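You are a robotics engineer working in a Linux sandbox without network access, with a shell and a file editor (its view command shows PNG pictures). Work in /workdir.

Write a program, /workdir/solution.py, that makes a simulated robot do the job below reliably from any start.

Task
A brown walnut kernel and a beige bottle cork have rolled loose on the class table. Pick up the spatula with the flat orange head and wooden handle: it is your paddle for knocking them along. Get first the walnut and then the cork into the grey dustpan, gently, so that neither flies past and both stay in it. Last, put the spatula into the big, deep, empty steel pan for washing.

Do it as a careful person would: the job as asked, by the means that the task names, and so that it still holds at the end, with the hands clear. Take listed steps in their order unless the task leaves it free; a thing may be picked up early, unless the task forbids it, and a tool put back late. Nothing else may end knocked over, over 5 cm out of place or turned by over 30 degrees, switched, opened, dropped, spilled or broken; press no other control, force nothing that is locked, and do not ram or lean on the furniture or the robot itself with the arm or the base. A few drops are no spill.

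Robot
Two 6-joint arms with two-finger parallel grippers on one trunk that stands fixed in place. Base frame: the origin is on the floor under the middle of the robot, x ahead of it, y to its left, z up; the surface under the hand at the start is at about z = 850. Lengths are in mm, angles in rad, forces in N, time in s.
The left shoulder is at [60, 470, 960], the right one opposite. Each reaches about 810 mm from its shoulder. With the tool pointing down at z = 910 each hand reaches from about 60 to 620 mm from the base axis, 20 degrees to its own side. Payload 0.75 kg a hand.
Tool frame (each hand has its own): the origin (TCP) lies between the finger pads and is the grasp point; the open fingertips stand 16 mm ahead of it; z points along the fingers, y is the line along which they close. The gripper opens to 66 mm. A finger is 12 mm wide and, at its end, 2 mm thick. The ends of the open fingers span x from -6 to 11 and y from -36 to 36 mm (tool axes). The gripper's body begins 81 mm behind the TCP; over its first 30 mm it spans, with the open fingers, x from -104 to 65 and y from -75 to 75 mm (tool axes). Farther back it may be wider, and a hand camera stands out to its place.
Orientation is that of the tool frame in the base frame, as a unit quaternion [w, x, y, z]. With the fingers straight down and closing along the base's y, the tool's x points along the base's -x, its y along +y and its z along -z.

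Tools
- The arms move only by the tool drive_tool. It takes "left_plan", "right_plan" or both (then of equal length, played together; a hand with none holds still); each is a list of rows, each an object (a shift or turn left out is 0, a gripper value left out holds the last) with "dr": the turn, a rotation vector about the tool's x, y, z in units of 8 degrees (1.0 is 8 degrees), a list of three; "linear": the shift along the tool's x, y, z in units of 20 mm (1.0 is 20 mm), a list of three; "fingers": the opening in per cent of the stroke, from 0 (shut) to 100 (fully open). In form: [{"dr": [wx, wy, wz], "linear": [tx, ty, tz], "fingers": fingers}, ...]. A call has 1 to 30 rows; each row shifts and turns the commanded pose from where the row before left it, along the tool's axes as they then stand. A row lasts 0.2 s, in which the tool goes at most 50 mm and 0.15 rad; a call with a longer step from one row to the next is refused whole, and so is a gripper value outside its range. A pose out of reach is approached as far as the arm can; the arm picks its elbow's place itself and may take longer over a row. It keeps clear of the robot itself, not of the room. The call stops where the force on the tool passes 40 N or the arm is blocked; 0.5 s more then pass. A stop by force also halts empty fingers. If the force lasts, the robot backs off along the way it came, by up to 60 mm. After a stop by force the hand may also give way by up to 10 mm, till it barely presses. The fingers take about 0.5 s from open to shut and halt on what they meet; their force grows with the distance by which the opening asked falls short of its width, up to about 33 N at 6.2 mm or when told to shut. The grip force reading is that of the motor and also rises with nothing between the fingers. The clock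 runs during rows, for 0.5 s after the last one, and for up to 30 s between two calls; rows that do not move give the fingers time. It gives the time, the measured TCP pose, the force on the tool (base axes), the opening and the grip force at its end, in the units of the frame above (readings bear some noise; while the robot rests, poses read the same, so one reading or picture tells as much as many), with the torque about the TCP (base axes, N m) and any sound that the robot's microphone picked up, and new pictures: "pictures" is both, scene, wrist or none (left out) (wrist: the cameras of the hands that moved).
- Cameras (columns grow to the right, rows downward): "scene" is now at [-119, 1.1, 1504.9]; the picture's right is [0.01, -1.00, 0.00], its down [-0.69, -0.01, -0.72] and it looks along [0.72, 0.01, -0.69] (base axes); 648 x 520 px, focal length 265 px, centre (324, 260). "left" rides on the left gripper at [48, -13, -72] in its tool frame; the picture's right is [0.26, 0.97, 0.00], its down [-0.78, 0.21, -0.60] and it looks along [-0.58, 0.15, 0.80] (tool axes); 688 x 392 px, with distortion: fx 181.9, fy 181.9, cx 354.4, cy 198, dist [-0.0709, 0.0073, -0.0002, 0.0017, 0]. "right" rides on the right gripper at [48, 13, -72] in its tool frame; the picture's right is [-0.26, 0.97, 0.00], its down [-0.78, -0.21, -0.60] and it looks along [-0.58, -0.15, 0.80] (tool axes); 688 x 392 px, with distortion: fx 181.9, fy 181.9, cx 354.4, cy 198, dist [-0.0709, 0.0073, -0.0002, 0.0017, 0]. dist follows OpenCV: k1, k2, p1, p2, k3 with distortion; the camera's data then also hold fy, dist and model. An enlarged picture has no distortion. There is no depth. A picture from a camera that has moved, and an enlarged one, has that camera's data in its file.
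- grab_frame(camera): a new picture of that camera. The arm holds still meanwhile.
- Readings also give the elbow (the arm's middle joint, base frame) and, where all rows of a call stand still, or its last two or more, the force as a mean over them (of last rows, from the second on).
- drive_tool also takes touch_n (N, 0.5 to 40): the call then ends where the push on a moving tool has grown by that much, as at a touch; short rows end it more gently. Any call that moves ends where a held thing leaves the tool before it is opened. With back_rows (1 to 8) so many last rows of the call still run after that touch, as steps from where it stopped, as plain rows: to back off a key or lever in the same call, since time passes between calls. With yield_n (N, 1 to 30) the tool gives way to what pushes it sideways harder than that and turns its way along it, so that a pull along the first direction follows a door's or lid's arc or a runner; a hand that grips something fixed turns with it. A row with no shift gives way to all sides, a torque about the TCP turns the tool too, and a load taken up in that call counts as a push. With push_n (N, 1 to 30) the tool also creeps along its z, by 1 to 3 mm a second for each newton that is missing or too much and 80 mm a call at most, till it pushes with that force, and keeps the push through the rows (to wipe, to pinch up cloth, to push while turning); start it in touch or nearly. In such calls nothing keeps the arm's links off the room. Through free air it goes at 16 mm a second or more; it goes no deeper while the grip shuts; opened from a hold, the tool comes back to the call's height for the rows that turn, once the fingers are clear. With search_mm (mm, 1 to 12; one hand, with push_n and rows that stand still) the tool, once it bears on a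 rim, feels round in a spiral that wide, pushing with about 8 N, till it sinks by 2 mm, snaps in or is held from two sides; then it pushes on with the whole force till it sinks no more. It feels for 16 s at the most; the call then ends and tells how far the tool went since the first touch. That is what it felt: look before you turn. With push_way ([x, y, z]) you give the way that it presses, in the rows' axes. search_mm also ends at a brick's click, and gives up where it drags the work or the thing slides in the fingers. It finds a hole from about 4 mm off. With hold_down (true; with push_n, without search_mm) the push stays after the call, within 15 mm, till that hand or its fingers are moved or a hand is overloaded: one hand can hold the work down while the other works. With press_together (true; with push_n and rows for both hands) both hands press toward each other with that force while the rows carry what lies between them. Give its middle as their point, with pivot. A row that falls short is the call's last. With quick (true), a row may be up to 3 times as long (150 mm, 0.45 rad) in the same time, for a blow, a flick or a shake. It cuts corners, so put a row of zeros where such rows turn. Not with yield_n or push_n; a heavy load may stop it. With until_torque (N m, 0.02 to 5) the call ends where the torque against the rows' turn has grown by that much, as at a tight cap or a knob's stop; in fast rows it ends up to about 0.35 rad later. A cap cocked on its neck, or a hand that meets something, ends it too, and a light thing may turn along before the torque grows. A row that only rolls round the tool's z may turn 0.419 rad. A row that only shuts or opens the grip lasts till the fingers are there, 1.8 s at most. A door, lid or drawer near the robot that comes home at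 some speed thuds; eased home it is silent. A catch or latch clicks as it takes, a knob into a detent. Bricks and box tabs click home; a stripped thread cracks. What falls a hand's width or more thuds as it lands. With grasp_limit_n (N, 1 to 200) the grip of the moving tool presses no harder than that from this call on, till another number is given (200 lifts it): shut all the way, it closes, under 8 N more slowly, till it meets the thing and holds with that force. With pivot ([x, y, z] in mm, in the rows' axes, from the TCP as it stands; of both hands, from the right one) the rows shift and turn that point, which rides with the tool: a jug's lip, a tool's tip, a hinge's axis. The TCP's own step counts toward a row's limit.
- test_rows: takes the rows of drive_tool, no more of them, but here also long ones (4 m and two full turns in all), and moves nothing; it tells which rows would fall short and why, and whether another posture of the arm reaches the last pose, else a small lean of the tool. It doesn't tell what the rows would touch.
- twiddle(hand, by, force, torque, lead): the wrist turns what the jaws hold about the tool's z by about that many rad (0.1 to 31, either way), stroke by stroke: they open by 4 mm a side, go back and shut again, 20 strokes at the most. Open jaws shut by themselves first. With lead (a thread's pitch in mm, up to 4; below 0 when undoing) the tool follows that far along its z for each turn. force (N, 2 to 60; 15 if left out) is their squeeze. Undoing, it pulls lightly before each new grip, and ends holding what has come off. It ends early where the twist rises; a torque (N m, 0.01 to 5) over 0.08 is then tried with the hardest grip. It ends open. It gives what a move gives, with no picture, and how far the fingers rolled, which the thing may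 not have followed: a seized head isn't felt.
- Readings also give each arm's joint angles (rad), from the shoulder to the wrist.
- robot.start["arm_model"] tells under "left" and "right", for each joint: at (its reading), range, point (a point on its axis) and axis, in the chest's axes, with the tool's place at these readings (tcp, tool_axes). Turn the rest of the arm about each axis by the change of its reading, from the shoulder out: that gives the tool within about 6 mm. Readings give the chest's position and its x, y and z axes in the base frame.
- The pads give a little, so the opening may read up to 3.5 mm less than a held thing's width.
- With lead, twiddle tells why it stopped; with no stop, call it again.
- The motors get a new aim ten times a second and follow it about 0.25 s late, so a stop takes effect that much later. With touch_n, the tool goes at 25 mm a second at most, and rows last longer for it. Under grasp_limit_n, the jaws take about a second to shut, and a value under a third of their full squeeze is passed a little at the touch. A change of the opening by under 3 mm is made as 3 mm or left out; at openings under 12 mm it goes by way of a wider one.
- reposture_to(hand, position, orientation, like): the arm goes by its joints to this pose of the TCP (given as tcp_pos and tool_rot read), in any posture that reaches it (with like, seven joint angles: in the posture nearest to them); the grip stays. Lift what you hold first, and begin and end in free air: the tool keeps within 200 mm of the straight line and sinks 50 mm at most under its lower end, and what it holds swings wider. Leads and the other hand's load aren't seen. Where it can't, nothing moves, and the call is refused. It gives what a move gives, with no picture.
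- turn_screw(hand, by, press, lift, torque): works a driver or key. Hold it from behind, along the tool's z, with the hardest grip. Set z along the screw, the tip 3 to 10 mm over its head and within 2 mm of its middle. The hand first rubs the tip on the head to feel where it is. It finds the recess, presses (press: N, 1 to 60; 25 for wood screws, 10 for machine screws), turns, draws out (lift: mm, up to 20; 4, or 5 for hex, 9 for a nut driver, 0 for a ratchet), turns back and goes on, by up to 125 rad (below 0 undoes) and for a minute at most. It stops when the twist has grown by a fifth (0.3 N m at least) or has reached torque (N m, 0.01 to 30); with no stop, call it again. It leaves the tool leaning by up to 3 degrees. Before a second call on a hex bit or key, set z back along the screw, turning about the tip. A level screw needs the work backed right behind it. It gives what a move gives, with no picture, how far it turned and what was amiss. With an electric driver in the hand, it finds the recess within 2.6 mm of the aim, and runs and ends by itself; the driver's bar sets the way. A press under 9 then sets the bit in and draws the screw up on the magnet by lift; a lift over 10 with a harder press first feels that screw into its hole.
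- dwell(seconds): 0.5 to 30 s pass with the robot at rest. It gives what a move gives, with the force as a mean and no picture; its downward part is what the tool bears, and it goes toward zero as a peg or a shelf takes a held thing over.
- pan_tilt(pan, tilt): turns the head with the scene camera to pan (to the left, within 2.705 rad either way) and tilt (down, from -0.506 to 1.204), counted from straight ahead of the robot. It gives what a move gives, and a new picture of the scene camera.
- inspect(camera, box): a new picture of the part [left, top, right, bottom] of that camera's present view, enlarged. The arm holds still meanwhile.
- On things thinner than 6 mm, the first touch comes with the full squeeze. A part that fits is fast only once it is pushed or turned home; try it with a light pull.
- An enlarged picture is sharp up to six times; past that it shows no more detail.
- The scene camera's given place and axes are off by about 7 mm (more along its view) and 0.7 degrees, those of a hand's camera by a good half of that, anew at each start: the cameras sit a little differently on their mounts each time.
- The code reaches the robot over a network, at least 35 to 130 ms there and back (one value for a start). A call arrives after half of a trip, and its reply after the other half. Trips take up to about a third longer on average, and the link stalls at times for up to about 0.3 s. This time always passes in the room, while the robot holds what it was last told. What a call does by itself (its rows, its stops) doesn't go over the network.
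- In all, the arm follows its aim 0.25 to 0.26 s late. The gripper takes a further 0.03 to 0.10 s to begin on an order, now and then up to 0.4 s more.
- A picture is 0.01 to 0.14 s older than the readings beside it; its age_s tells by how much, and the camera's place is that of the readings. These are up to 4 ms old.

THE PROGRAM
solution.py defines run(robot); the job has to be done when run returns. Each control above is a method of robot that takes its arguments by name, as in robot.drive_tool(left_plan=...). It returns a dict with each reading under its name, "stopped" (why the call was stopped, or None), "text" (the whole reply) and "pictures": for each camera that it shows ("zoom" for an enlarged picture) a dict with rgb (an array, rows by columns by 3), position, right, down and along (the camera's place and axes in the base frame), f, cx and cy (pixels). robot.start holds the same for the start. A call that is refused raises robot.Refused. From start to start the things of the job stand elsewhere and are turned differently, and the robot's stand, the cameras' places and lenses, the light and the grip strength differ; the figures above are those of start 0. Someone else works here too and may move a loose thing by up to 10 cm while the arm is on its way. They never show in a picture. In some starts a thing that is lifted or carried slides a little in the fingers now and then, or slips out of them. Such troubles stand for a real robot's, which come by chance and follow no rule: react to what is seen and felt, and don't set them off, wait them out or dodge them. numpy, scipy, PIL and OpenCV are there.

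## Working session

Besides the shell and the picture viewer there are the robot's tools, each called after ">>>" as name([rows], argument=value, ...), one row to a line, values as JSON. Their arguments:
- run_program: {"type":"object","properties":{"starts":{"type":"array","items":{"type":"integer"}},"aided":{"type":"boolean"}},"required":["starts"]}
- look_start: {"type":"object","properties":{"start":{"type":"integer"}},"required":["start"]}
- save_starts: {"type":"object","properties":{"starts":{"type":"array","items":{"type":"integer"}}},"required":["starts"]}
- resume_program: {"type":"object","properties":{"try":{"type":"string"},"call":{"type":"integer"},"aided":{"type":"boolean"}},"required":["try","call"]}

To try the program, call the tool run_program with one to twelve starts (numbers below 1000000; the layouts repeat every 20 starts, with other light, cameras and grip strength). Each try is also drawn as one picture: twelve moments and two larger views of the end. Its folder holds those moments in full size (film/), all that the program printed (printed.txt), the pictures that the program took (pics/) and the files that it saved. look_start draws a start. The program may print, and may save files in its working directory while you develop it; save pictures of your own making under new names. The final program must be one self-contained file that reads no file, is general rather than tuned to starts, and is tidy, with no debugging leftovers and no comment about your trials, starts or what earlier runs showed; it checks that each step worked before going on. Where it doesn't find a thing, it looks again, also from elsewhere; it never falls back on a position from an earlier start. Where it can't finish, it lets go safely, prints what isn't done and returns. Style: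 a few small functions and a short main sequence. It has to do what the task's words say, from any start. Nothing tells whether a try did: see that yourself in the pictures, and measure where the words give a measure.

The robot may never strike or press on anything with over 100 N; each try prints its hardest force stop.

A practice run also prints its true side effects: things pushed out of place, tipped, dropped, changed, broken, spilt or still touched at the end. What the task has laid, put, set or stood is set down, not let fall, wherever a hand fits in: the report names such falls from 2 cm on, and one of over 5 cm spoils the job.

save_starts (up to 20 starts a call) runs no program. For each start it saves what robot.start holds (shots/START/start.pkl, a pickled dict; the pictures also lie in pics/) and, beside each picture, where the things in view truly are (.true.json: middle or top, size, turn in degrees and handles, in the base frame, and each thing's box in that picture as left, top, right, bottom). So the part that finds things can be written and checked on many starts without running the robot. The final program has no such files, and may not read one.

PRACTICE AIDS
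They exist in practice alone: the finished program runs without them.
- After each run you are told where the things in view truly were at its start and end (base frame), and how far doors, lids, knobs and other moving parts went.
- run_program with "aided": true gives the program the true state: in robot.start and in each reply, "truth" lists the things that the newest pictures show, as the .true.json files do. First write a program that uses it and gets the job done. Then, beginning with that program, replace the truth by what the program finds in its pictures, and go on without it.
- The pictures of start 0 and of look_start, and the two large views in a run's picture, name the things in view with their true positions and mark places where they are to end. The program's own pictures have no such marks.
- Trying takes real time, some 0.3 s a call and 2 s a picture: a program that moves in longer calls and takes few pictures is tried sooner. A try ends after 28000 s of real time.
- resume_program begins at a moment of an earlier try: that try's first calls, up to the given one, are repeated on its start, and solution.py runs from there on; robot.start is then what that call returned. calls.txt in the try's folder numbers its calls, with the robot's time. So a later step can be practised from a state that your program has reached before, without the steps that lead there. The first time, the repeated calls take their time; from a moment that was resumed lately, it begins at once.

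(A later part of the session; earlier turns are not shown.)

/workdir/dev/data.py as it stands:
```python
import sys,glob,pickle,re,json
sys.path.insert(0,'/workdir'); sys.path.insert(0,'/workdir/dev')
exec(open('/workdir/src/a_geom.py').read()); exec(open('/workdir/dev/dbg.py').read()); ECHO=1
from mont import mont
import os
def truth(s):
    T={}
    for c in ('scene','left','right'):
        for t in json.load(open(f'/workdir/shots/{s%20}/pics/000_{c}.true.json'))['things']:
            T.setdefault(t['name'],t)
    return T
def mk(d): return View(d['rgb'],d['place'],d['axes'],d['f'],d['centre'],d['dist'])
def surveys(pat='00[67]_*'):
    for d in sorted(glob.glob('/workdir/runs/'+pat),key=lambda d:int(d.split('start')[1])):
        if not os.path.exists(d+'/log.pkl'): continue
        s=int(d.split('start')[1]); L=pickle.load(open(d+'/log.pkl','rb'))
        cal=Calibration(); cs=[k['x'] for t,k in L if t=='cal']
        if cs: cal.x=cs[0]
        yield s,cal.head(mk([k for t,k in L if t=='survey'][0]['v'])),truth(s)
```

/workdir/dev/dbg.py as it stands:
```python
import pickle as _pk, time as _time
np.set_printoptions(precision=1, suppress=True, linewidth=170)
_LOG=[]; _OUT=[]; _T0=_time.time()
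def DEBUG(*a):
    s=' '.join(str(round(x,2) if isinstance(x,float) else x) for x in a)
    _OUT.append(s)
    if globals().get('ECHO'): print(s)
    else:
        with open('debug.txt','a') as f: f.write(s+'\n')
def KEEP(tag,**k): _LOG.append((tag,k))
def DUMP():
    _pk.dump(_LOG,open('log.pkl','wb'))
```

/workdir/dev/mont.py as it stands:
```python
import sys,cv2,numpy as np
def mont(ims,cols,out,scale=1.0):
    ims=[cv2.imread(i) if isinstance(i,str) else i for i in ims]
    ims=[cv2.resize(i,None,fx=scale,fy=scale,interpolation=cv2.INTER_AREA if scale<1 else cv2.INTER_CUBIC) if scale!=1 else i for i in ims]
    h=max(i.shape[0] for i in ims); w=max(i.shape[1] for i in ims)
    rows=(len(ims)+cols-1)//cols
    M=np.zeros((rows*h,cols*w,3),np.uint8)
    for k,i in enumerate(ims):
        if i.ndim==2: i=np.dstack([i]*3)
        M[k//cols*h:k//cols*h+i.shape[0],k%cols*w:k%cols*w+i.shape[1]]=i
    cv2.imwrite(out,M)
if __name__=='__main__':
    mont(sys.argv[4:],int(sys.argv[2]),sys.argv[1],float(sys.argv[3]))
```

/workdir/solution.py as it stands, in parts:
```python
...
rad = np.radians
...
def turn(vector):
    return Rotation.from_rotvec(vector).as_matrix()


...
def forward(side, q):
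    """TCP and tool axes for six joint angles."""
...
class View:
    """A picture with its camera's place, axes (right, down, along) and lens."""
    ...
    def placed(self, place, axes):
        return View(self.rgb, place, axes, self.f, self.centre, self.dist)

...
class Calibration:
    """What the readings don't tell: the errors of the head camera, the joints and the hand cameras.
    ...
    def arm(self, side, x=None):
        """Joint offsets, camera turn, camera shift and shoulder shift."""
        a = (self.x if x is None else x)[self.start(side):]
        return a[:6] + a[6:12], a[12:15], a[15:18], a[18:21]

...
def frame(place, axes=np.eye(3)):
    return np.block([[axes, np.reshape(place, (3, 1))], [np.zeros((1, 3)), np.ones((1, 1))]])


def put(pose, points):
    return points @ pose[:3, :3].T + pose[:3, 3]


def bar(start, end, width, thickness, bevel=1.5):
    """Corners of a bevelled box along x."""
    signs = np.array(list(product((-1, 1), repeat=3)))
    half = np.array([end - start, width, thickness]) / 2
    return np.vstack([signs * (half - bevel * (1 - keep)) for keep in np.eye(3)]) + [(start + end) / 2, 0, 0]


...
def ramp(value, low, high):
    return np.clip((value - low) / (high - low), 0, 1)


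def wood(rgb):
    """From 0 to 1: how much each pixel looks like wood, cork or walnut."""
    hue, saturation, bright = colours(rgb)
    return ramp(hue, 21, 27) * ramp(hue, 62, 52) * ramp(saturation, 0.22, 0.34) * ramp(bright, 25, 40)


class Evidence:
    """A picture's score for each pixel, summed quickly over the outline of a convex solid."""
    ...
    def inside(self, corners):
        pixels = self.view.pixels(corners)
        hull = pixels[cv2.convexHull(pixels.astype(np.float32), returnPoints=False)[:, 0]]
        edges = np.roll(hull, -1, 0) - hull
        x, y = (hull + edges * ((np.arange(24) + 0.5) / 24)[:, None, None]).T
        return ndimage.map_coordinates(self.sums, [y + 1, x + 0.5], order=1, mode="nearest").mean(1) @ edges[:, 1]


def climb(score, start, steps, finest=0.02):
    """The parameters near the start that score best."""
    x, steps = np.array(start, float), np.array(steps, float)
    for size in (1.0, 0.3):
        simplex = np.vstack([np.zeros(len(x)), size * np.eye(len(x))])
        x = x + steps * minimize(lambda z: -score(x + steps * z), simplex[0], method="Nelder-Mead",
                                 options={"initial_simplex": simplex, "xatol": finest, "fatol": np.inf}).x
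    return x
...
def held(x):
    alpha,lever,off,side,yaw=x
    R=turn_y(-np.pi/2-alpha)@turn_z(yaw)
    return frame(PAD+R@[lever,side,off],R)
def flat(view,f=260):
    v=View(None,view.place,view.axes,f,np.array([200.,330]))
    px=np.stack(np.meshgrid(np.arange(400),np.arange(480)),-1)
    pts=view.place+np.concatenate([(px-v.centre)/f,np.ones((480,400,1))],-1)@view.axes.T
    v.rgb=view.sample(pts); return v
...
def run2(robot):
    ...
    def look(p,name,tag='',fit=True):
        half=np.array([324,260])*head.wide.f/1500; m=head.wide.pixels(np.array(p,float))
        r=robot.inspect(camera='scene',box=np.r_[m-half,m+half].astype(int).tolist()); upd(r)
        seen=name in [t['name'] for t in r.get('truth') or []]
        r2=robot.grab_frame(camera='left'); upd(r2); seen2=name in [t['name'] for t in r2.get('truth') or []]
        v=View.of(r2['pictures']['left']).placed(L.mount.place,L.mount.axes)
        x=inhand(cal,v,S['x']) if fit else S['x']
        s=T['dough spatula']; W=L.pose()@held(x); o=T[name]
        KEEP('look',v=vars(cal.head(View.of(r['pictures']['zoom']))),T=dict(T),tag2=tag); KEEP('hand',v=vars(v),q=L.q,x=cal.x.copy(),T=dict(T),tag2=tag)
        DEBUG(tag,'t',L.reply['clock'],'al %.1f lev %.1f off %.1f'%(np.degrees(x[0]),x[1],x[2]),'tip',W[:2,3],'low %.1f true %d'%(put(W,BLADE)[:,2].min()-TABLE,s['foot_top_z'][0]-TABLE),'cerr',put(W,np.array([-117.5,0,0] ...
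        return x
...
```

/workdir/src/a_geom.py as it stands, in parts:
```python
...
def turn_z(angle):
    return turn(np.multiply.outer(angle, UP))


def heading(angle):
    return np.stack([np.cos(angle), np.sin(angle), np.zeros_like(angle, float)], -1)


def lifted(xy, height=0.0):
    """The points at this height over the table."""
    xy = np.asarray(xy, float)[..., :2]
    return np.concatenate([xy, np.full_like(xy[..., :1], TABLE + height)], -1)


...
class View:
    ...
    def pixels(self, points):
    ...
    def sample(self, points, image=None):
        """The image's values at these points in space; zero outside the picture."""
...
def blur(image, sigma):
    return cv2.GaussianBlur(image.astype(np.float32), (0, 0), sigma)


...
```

View /workdir/v/a.png

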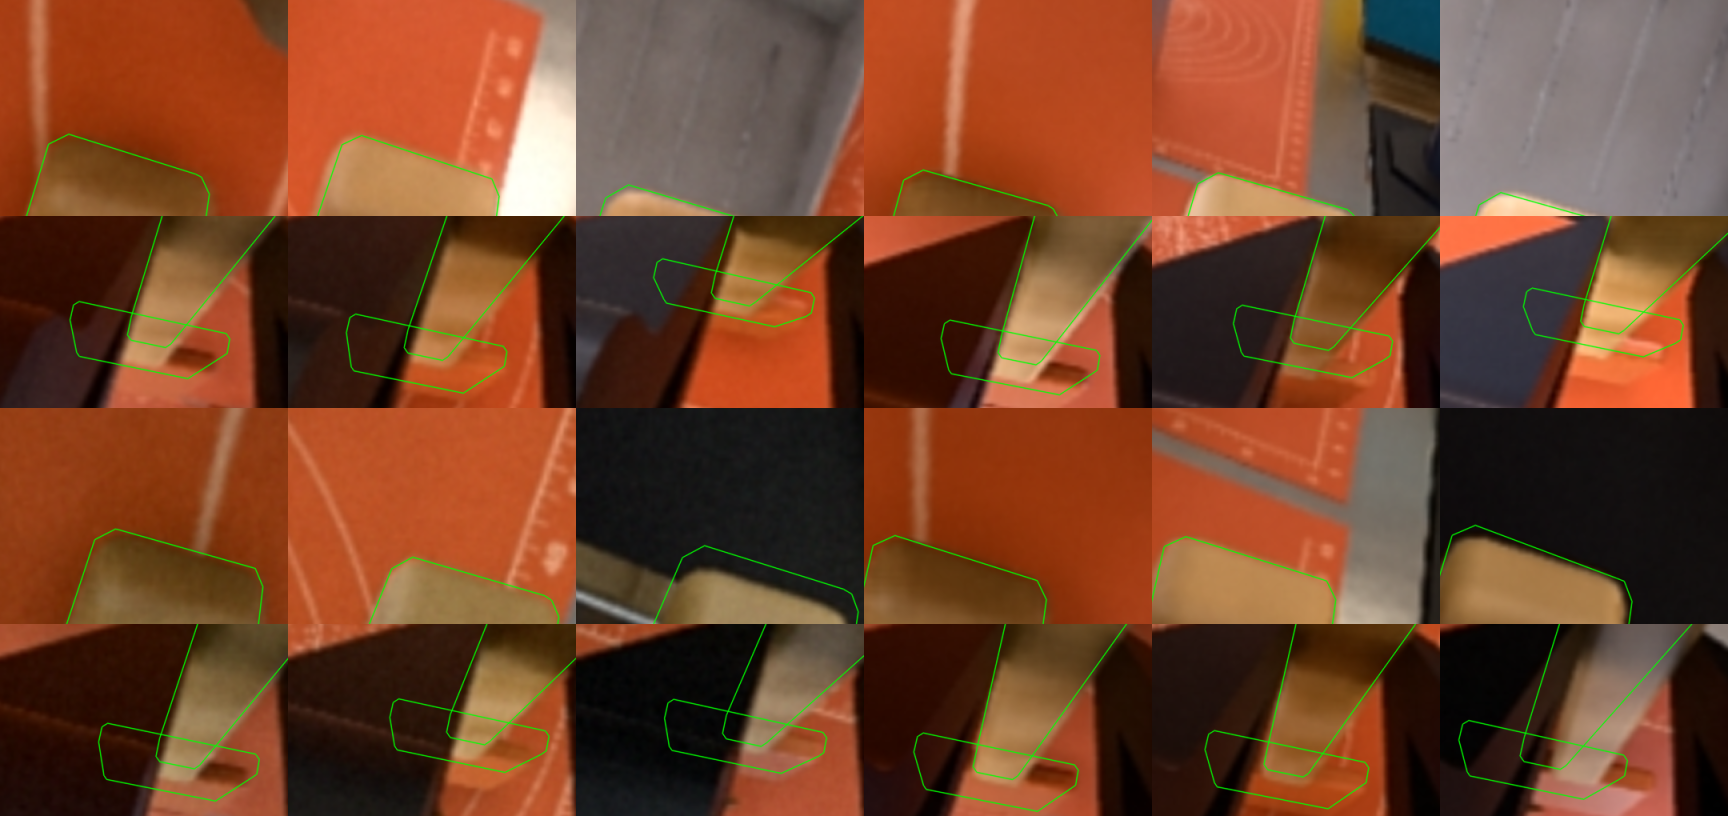

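```bash
cd /workdir; cat > /tmp/t6.py <<'E'
exec(open('/workdir/solution.py').read()); ECHO=1
import pickle,sys; sys.path.insert(0,'dev'); from mont import mont
def mk(d): return View(d['rgb'],d['place'],d['axes'],d['f'],d['centre'],d['dist'])
def fit(v,x0,W,wj,bev):
    w=wood(v.rgb); dark=ramp(v.rgb.max(-1).astype(float),70,40)
    ev=Evidence(v,w-(1-w)*(1-0.9*dark))
    near,far,end=bar(-235,-170,W,9,bev),bar(-170,-76,W,9,bev),bar(-110,-76,8,9,0)
    def score(x):
        P=held(x)
        return ev.inside(put(P,near))+3*ev.inside(put(P,far))+wj*ev.inside(put(P,end)) -((x[2]+1.5)**2*3+x[3]**2*10+(x[4]/0.03)**2*3+(x[1]-x0[1])**2*3)
    return max((climb(score,x0+[da,0,0,0,0],[0.05,3,1,1,0.02]) for da in (-0.1,0.1)),key=score)
D={s:[k for t,k in pickle.load(open(f'runs/009_start{s}/log.pkl','rb')) if t=='hand'] for s in (49,69,89,109)}
for W,wj,bev in ((14.5,30,1.5),(15,30,1.5),(15.5,30,1.5)):
  print('W',W,wj)
  for s,H in D.items():
    cal=Calibration(); out=[]
    for i,k in enumerate(H[:27]):
        if k['tag2'] not in('shut','down','hover','after') : continue
        cal.x=k['x']; m=mk(k['v']); off,tilt,shift,base=cal.arm('left')
        x=fit(flat(m.placed(m.place+shift,turn(tilt)@m.axes)),np.array([rad(47),190,-1.5,0,0]),W,wj,bev)
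        tcp,ax=forward('left',k['q']+off); P=frame(tcp+base,ax)@held(x); t=k['T']['dough spatula']
        out.append('%s a%.1f l%.0f o%.1f z%.1f/%.1f'%(k['tag2'][0],np.degrees(x[0]),x[1],x[2],put(P,np.array([-117.5,0,0]))[2]-t['centre'][2],put(P,bar(-80,0,52,8,0))[:,2].min()-t['foot_top_z'][0]))
    print(s,' | '.join(out))
E
python3 /tmp/t6.py
```

```text
W 14.5 30
49 s a48.6 l193 o-3.3 z-2.1/-2.9 | h a48.3 l193 o-2.9 z1.9/1.8 | d a48.2 l193 o-3.1 z0.1/-0.4 | a a38.9 l190 o-1.9 z3.3/4.6 | h a39.8 l191 o-2.2 z3.0/3.2 | d a39.5 l190 o-1.7 z3.8/4.0 | a a42.1 l191 o-1.4 z2.4/1.9 | h a41.5 l192 o-2.7 z1.7/2.0 | d a49.8 l190 o-2.9 z0.9/0.1
69 s a49.2 l195 o-5.0 z-2.8/-3.4 | h a47.3 l194 o-5.3 z3.5/5.2 | d a46.0 l194 o-5.8 z3.1/6.4 | a a39.7 l181 o-11.1 z18.9/25.0 | h a44.6 l193 o-4.2 z1.7/1.7 | d a44.4 l192 o-4.1 z1.3/0.7 | a a54.0 l192 o-3.1 z1.6/0.5 | h a59.6 l181 o-11.5 z12.3/10.9 | d a68.3 l150 o-12.9 z2.1/-1.8
89 s a49.2 l188 o-2.0 z-0.5/-1.1 | h a45.4 l189 o-2.4 z0.4/0.1 | d a45.3 l189 o-2.5 z-0.5/-0.2 | a a45.4 l189 o-2.3 z0.4/-0.2 | h a43.4 l185 o-2.0 z2.0/-1.7 | d a58.9 l134 o-10.2 z38.9/57.7 | a a42.6 l189 o-3.6 z-3.4/-7.5 | h a44.6 l189 o-2.6 z0.1/-1.0 | d a44.6 l189 o-2.6 z-0.2/-1.2
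109 s a49.0 l191 o-1.8 z-1.1/-2.2 | h a48.6 l192 o-2.3 z1.4/1.9 | d a48.4 l192 o-2.5 z0.5/1.1 | a a48.4 l190 o-1.2 z1.8/2.4 | h a47.7 l188 o-0.1 z4.4/0.1 | d a39.3 l186 o-6.5 z-10.7/-28.5 | a a39.0 l194 o-9.0 z-16.5/-35.3 | h a47.9 l191 o-1.9 z3.5/3.7 | d a48.2 l191 o-2.2 z2.5/2.8
W 15 30
49 s a48.9 l194 o-4.3 z-2.7/-3.0 | h a48.7 l194 o-3.8 z0.7/0.6 | d a48.5 l194 o-4.2 z-1.2/-1.7 | a a38.9 l191 o-2.4 z2.5/3.7 | h a40.1 l193 o-2.9 z1.7/1.9 | d a39.7 l191 o-2.1 z2.7/3.0 | a a42.3 l192 o-2.1 z1.3/0.7 | h a41.7 l193 o-3.3 z0.4/0.9 | d a50.3 l191 o-4.1 z-0.4/-1.3
69 s a49.4 l196 o-6.0 z-3.4/-3.4 | h a47.7 l195 o-6.1 z2.5/3.9 | d a46.3 l195 o-6.8 z2.2/5.2 | a a39.9 l181 o-11.4 z18.5/24.4 | h a44.5 l194 o-5.0 z0.4/0.4 | d a44.3 l194 o-5.0 z-0.1/-0.8 | a a54.3 l193 o-4.2 z0.3/-0.5 | h a58.7 l182 o-11.1 z11.8/10.7 | d a65.4 l154 o-10.5 z-1.0/-2.9
89 s a49.5 l189 o-2.8 z-1.0/-1.0 | h a45.7 l190 o-3.3 z-0.8/-1.0 | d a45.5 l190 o-3.4 z-1.8/-1.4 | a a45.6 l190 o-3.2 z-0.9/-1.4 | h a44.2 l182 o-3.4 z4.1/1.3 | d a54.8 l131 o-5.5 z44.4/57.3 | a a43.0 l190 o-4.4 z-4.5/-8.2 | h a44.6 l190 o-3.5 z-1.2/-2.3 | d a45.0 l190 o-3.3 z-1.4/-2.3
109 s a49.4 l193 o-2.7 z-1.5/-1.7 | h a48.8 l193 o-3.4 z0.4/0.7 | d a48.6 l193 o-3.4 z-0.4/0.1 | a a48.8 l192 o-2.2 z0.8/1.2 | h a48.0 l189 o-0.8 z3.5/-0.2 | d a39.6 l187 o-7.9 z-11.8/-29.0 | a a39.2 l194 o-9.4 z-17.0/-35.6 | h a48.2 l192 o-2.7 z2.4/2.6 | d a48.6 l192 o-3.1 z1.4/1.7
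W 15.5 30
49 s a49.2 l196 o-5.1 z-3.1/-2.6 | h a49.0 l195 o-4.7 z-0.5/-0.7 | d a48.8 l195 o-5.0 z-2.2/-2.8 | a a39.1 l192 o-2.8 z1.7/2.8 | h a40.4 l194 o-3.6 z0.5/0.6 | d a40.1 l193 o-2.8 z1.6/1.7 | a a42.6 l194 o-3.0 z-0.2/-0.7 | h a42.0 l194 o-4.2 z-1.1/-0.6 | d a50.6 l192 o-5.1 z-1.5/-2.4
69 s a49.8 l197 o-6.9 z-3.8/-3.1 | h a48.1 l196 o-7.1 z1.4/2.4 | d a46.7 l196 o-7.6 z1.2/3.9 | a a36.6 l188 o-6.3 z12.8/22.6 | h a44.3 l195 o-6.0 z-1.0/-1.2 | d a44.2 l195 o-5.9 z-1.5/-2.2 | a a54.8 l195 o-5.2 z-0.8/-1.2 | h a60.2 l183 o-13.1 z10.6/9.0 | d a67.0 l153 o-12.7 z-0.3/-3.2
89 s a49.8 l191 o-4.0 z-1.8/-1.1 | h a46.0 l191 o-4.1 z-2.1/-2.2 | d a45.9 l191 o-4.2 z-3.0/-2.4 | a a45.8 l191 o-4.2 z-2.2/-2.6 | h a51.6 l155 o-9.6 z22.8/29.3 | d a54.4 l131 o-5.2 z44.7/57.0 | a a43.2 l192 o-5.3 z-5.9/-9.3 | h a44.8 l192 o-4.3 z-2.5/-3.4 | d a45.3 l192 o-4.1 z-2.7/-3.4
109 s a49.7 l194 o-3.7 z-2.1/-1.7 | h a49.1 l194 o-4.2 z-0.6/-0.4 | d a48.9 l194 o-4.2 z-1.3/-0.8 | a a49.2 l193 o-3.4 z-0.5/-0.3 | h a48.4 l190 o-1.5 z2.8/-0.3 | d a39.7 l187 o-7.3 z-11.2/-28.3 | a a45.6 l195 o-6.5 z-7.9/-15.1 | h a48.6 l193 o-3.6 z1.4/1.5 | d a48.9 l194 o-4.2 z0.3/0.5
```

```bash
cd /workdir; cat > /tmp/t7.py <<'E'
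exec(open('/workdir/dev/data.py').read())
S=pickle.load(open('/tmp/surv.pkl','rb'))
ims=[]
for s in (23,28,33):
    v,T=mk(S[s][0]),S[s][1]; p=v.pixels(np.array(T['dustpan']['centre'])).astype(int)
    im=cv2.getRectSubPix(v.rgb,(340,300),(float(p[0]),float(p[1])))
    ims.append(cv2.resize((255*(im[...,::-1]/255.)**0.7).astype(np.uint8),None,fx=1.8,fy=1.8,interpolation=cv2.INTER_CUBIC))
for s in (20,33,31):
    v,T=mk(S[s][0]),S[s][1]; p=v.pixels(np.array(T['deep steel pan']['centre'])).astype(int)
    im=cv2.getRectSubPix(v.rgb,(340,300),(float(p[0]),float(p[1])))
    ims.append(cv2.resize(im[...,::-1],None,fx=1.8,fy=1.8,interpolation=cv2.INTER_CUBIC))
mont(ims,3,'v/a.png')
E
python3 /tmp/t7.py
```

```text
(no output)
```

View /workdir/v/a.png

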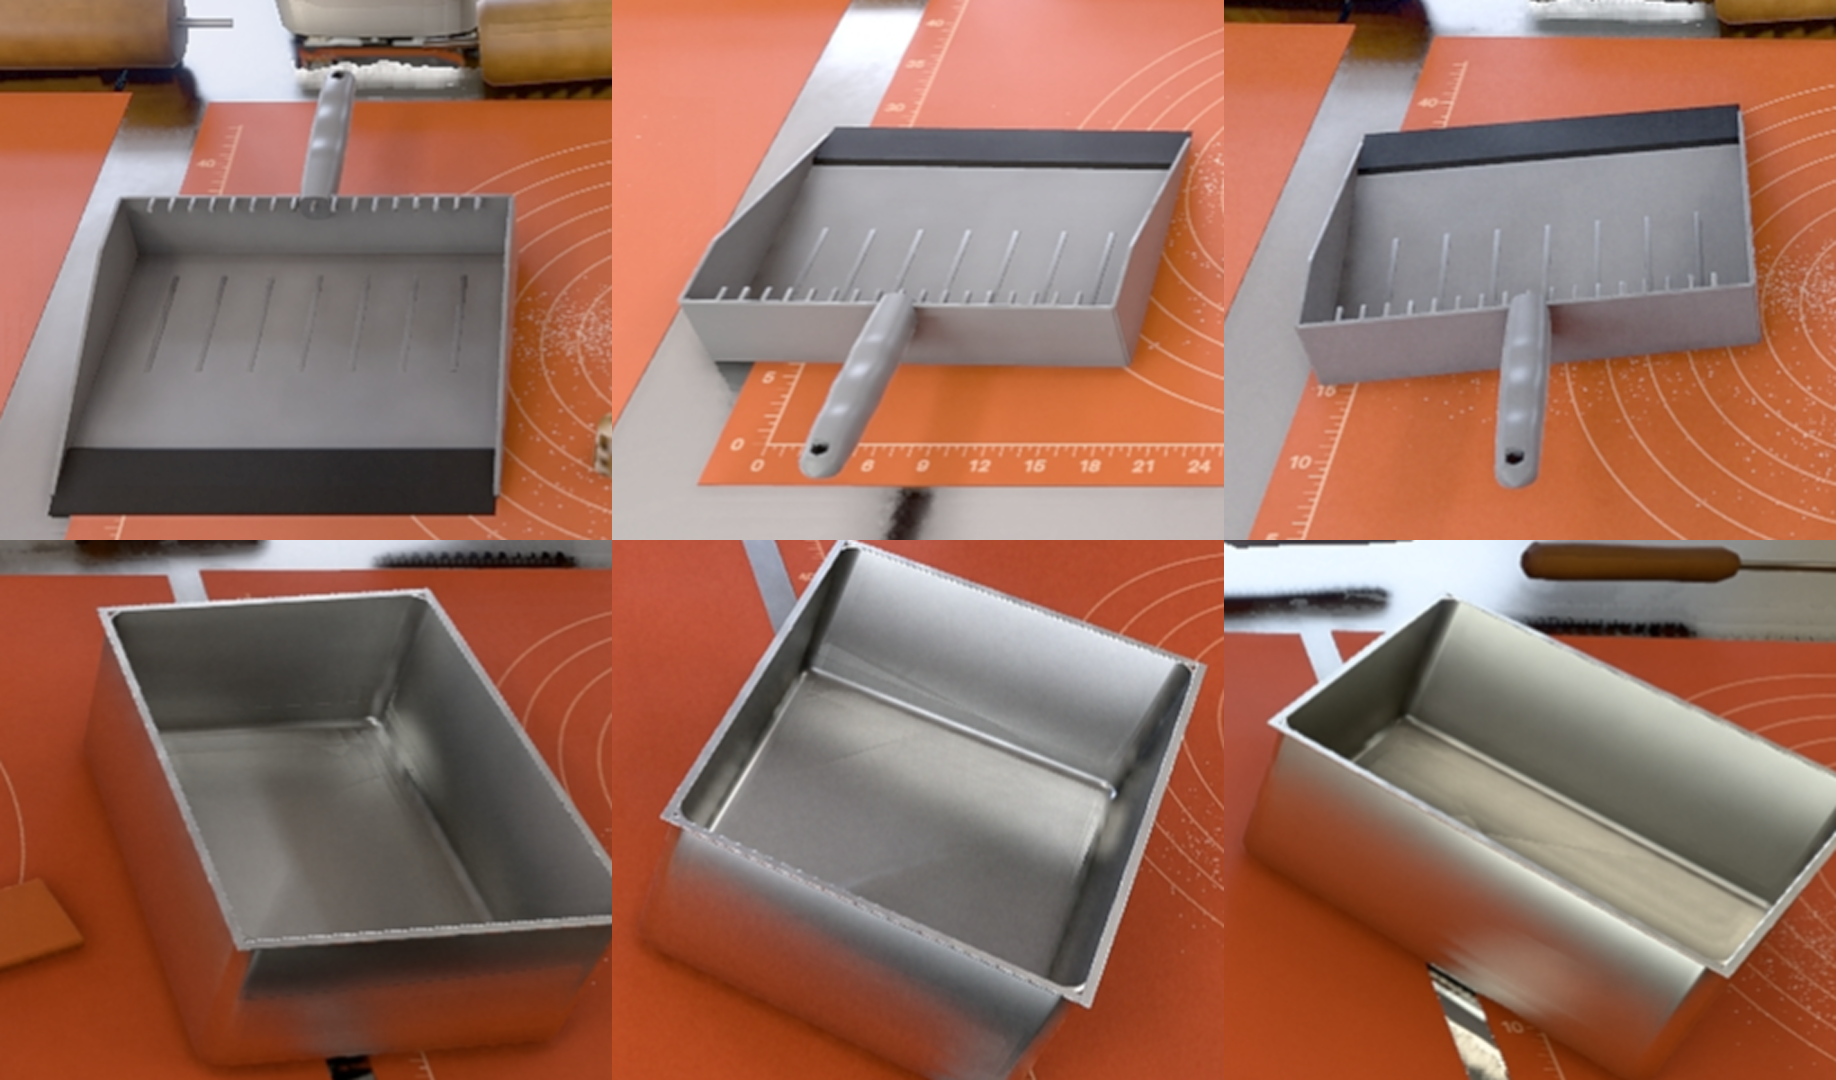

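```bash
cd /workdir; cat > /tmp/t8.py <<'E'
exec(open('/workdir/dev/data.py').read()); exec(open('/workdir/src/c_fit.py').read())
S=pickle.load(open('/tmp/surv.pkl','rb'))
def flat(x,y,yaw,h=0): return frame(lifted([x,y],h),turn_z(yaw))
def dashes(*paths,n=12):
    out=[]
    for path in paths:
        for a,b in zip(path[:-1],path[1:]):
            p=np.linspace(a,b,n+1); out+=list(zip(p[:-1],p[1:]))
    return np.array(out)
class Edges:
    def __init__(s,view,sigma):
        im=blur(np.log(view.rgb+15.0),sigma); s.view=view; s.g=[(np.gradient(im,axis=a)*sigma).astype(np.float32) for a in (1,0)]
    def on(s,d):
        p=s.view.pixels(d); t=p[:,1]-p[:,0]; t/=np.linalg.norm(t,axis=1,keepdims=True)+1e-9
        gx,gy=(s.view.sample(d.mean(1),g) for g in s.g)
        c=np.linalg.norm(gx*t[:,1:]-gy*t[:,:1],axis=1)
        return np.mean(c/(c+0.2))
def dp(m):
    W,D,Z,B,H,K,F,FZ=m
    return dashes([(0,-W,0),(0,W,0)],[(D,-W,Z),(D,W,Z)],[(F,-W,FZ),(K,-W,H),(B,-W,H),(B,W,H),(K,W,H),(F,W,FZ)])
m=np.array([122,42,7,230,60,170,10,8.]); E={}; P={}
for s,(v,T) in S.items():
    v=mk(v); E[s]=[Edges(v,g) for g in (3,1)]; t=T['dustpan']; c=np.array(t['centre'])+171.5*heading(rad(t['yaw'])); P[s]=np.array([c[0],c[1],rad(t['yaw']+180)])
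P0=dict(P)
for it,l in enumerate((0,0,1,1,1)):
    d=dp(m)
    for s in S: P[s]=climb(lambda x:E[s][l].on(put(flat(*x),d)),P[s],[3,3,0.02],0.05)
    F={s:flat(*P[s]) for s in S}
    m=climb(lambda m:(lambda d:sum(E[s][l].on(put(F[s],d)) for s in S))(dp(m)),m,[2,2,2,3,3,10,3,2],0.1); print(m)
for s in S: print(s,(P[s]-P0[s])*[1,1,57.3],round(E[s][1].on(put(F[s],dp(m))),2))
ims=[]
for s in (23,28,33,27,25,26):
    v=mk(S[s][0]); p=v.pixels(np.array(S[s][1]['dustpan']['centre']))
    im=cv2.resize((255*(cv2.getRectSubPix(v.rgb,(341,301),(float(p[0]),float(p[1])))[...,::-1]/255.)**0.7).astype(np.uint8),None,fx=1.8,fy=1.8,interpolation=cv2.INTER_CUBIC)
    extra=np.array([(x,y,z) for x in (240,280,320,343) for y in (-12,12) for z in (50,)]+[(m[3],y,0) for y in (-m[0],m[0])])
    for q in v.pixels(put(F[s],np.vstack([dp(m).mean(1),extra]))): cv2.circle(im,tuple((((q-p+[170,150])+0.5)*1.8*16-8).astype(int)),18,(0,255,0),-1,cv2.LINE_AA,4)
    ims.append(im)
mont(ims,3,'v/a.png')
E
time python3 /tmp/t8.py
```

```text
[120.2  45.2   4.2 204.7  54.8 155.6  23.2  12.9]
[120.   44.6   5.1 205.5  54.3 158.7   8.7   9.6]
[119.7  44.4   5.3 205.6  54.1 162.3  10.1  10.4]
[119.5  44.5   5.3 205.9  53.9 162.1  10.4  10.4]
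[119.6  44.5   5.2 206.1  53.7 162.2  10.8  10.5]
20 [-4.  -7.2 -0.2] 0.62
21 [ -2.8 -10.    0.5] 0.61
22 [-3.1 -5.5 -0. ] 0.61
23 [ 5.9  0.1 -0.7] 0.65
24 [1.2 6.4 0.1] 0.55
25 [ 2.4 -5.5 -0.4] 0.56
26 [  4.  -12.2  -1.2] 0.67
27 [-0.6  3.9 -0.6] 0.58
28 [ -1.7 -13.   -1. ] 0.58
29 [ 5.6 -6.8 -0.5] 0.59
30 [ 1.7 -7.4 -0.3] 0.66
31 [ 1.9 -8.  -0.9] 0.62
32 [-1.2 -8.4 -0.4] 0.53
33 [ 0.  -5.4  0.3] 0.61
34 [ 3.  -7.6 -0.4] 0.66
35 [-4.4 -3.4  0.8] 0.66
36 [ 0.6 -6.9  0.2] 0.6
37 [1.9 8.4 1. ] 0.42
38 [ 3.2 -2.8 -0.3] 0.66
39 [-3.7 -5.9  0.1] 0.66
real	0m6.729s
user	0m6.415s
sys	0m0.501s
```

View /workdir/v/a.png

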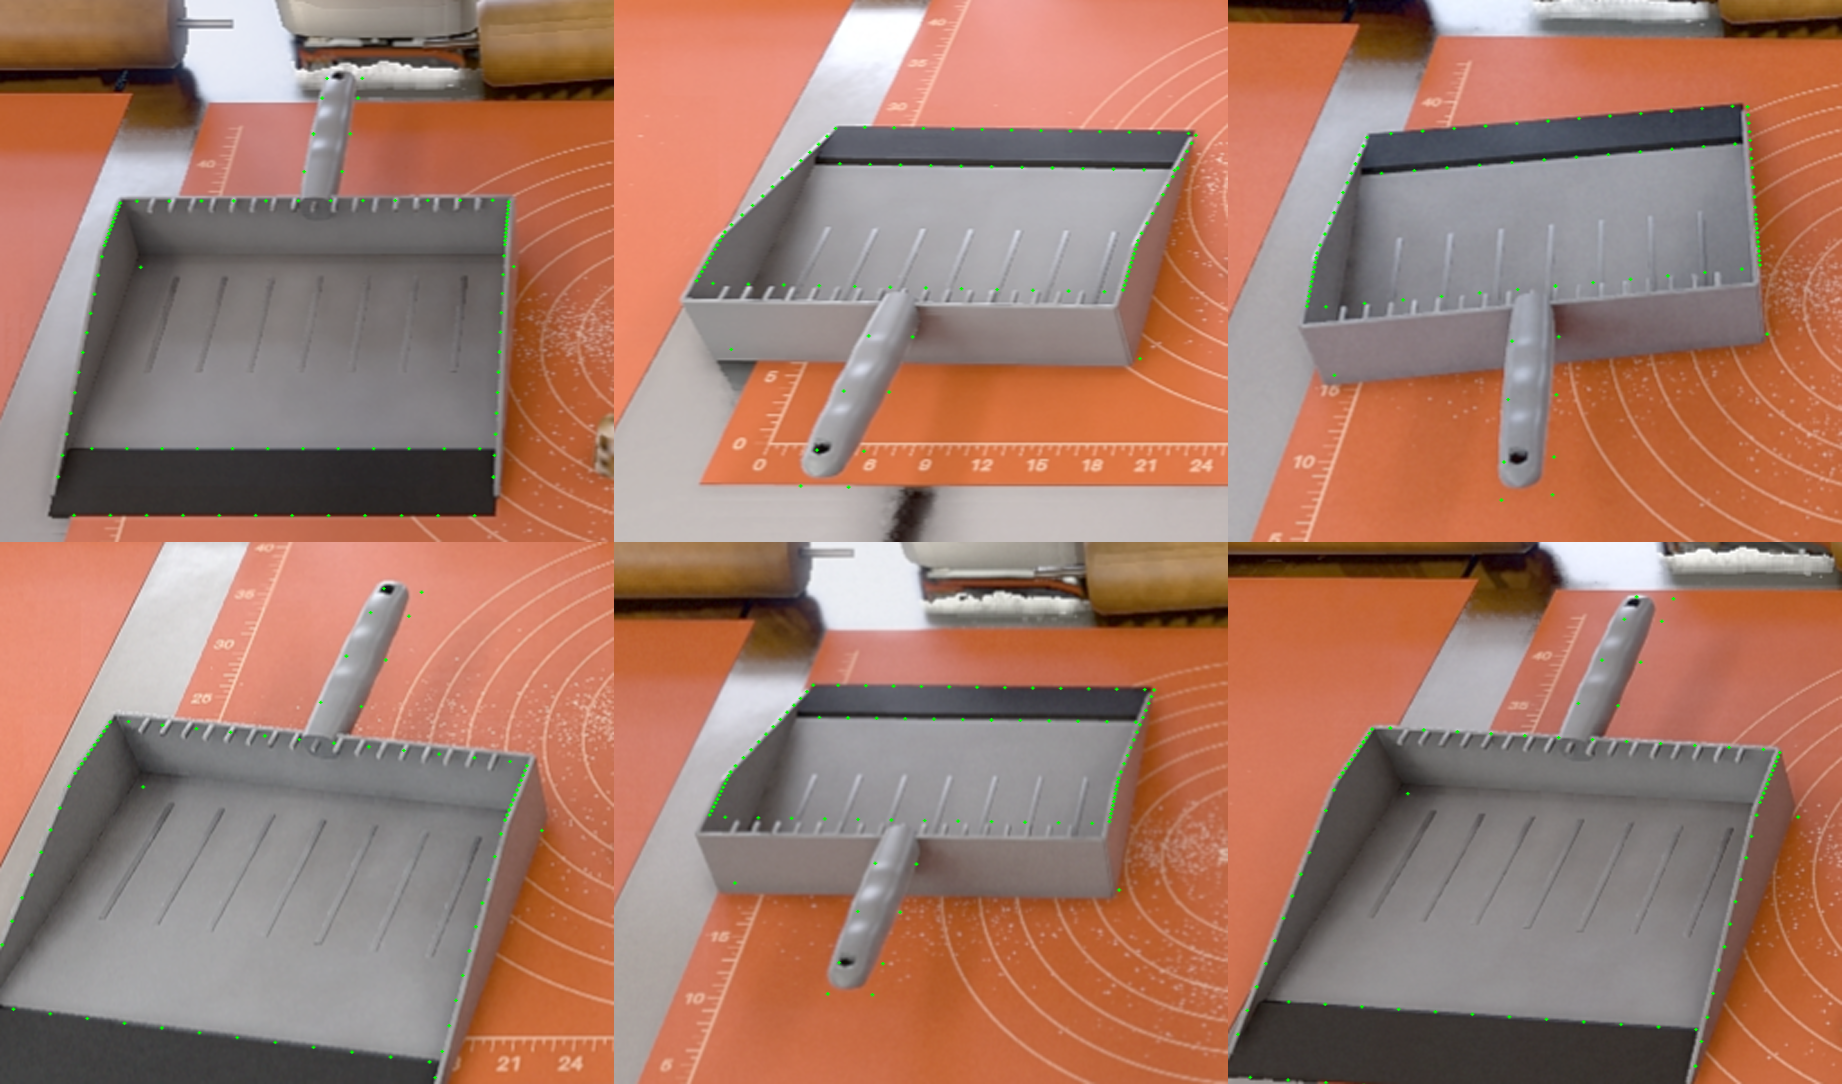

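```bash
cd /workdir; python3 - <<'E'
s=open('/tmp/t8.py').read()
s=s.replace("m=np.array([122,42,7,230,60,170,10,8.])","m=np.array([121,44.5,5,216,50,166,10,10.])").replace("(0,0,1,1,1)","(0,1,1,1)").replace("(3,1)]","(2.5,1.3)]")
s=s.replace("P[s]=np.array([c[0],c[1],","P[s]=np.array([c[0],c[1]-4,").replace("for s in S: print(s,(P[s]","for s in []: print(s,(P[s]")
s+='''
print(np.array([(P[s]-P0[s])*[1,1,57.3] for s in S]).T)
def pan(m): a,b=m; return dashes([(a,b,100),(-a,b,100),(-a,-b,100),(a,-b,100),(a,b,100)])
m=np.array([129,96.5]); P={s:np.array([*T['deep steel pan']['centre'][:2],rad(T['deep steel pan']['yaw'])]) for s,(v,T) in S.items()}; P0=dict(P)
for l in (0,1,1):
    d=pan(m)
    for s in S: P[s]=climb(lambda x:E[s][l].on(put(flat(*x),d)),P[s],[3,3,0.02],0.05)
    F={s:flat(*P[s]) for s in S}
    m=climb(lambda m:(lambda d:sum(E[s][l].on(put(F[s],d)) for s in S))(pan(m)),m,[1,1],0.1); print(m)
print(np.array([(P[s]-P0[s])*[1,1,57.3] for s in S]).T, [round(E[s][1].on(put(F[s],pan(m))),2) for s in S])
ims=ims[:3]
for s in (20,33,31):
    v=mk(S[s][0]); g=put(F[s],np.stack(np.broadcast_arrays(np.arange(-153,153,0.5)[None],-np.arange(-120,120,0.5)[:,None],100),-1))
    im=v.sample(g)[...,::-1].copy()
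    for x in (-120,-110,110,120): cv2.circle(im,(int((x+153)*2),240),1,(0,255,0),-1)
    for y in (-90,-80,80,90): cv2.circle(im,(306,int((y+120)*2)),1,(0,255,0),-1)
    ims.append(im)
mont(ims,3,'v/a.png')
'''
open('/tmp/t9.py','w').write(s)
E
python3 /tmp/t9.py
```

```text
[120.5  45.4   5.5 212.3  49.6 161.2  10.2   7.7]
[120.2  45.    5.2 212.2  49.5 161.3  13.7   7.4]
[120.2  44.8   5.2 212.1  49.4 161.6  13.8   7. ]
[120.2  44.7   5.1 212.1  49.3 161.7  14.1   6.9]
[[-4.  -3.1 -3.4  5.9  2.2  2.8  3.7  0.4 -1.2  5.3  1.3  1.7 -1.5  0.3  2.9 -4.4  0.5 -1.2  2.9 -3.7]
 [-1.8 -4.5  0.1  5.2  1.   0.7 -6.4  9.9 -5.5 -1.3 -2.9 -3.  -2.5 -0.3 -2.3  2.1 -0.9 -4.4  2.5 -1.2]
 [-0.2  0.6  0.1 -0.6 -0.8 -0.5 -0.9 -0.4 -0.8 -0.3 -0.2 -0.9  0.   0.2 -0.3  1.   0.2  0.5 -0.2  0.2]]
[129.1  96.8]
[129.2  96.8]
[129.2  96.8]
[[ -6.8  -1.3  -8.4   4.1   4.7   1.6  -7.1   2.2  -3.1   7.3  -6.6 -11.8 -10.9   5.4  -1.7   0.5   2.5   0.4   2.9  -0.7]
 [ -4.2  -2.5   3.6  -6.1   2.3  -0.2  -5.5  -2.3  -1.7   0.8  -3.7  -0.9   8.6  -2.7   0.3   1.8   0.8   1.3  -0.4   1.2]
 [  0.1   0.5   0.4  -0.2   0.1   0.3  -0.8   0.9  -1.    0.6  -0.1  -1.7   0.2  -0.2  -0.3  -0.1  -0.3  -0.4   0.1   0.2]] [np.float64(0.6), np.float64(0.57), np.float64(0.66), np.float64(0.59), np.float64(0.58), np.float64(0.61), np.float64(0.65), np.float64(0.55), np.float64(0.56), np.float64(0.61), np.float64(0.67), np.float64(0.61), np.float64(0.6), np.float64(0.65), np.float64(0.67), np.float64(0.62), np.float64(0.59), np.float64(0.52), np.float64(0.61), np.float64(0.56)]
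```

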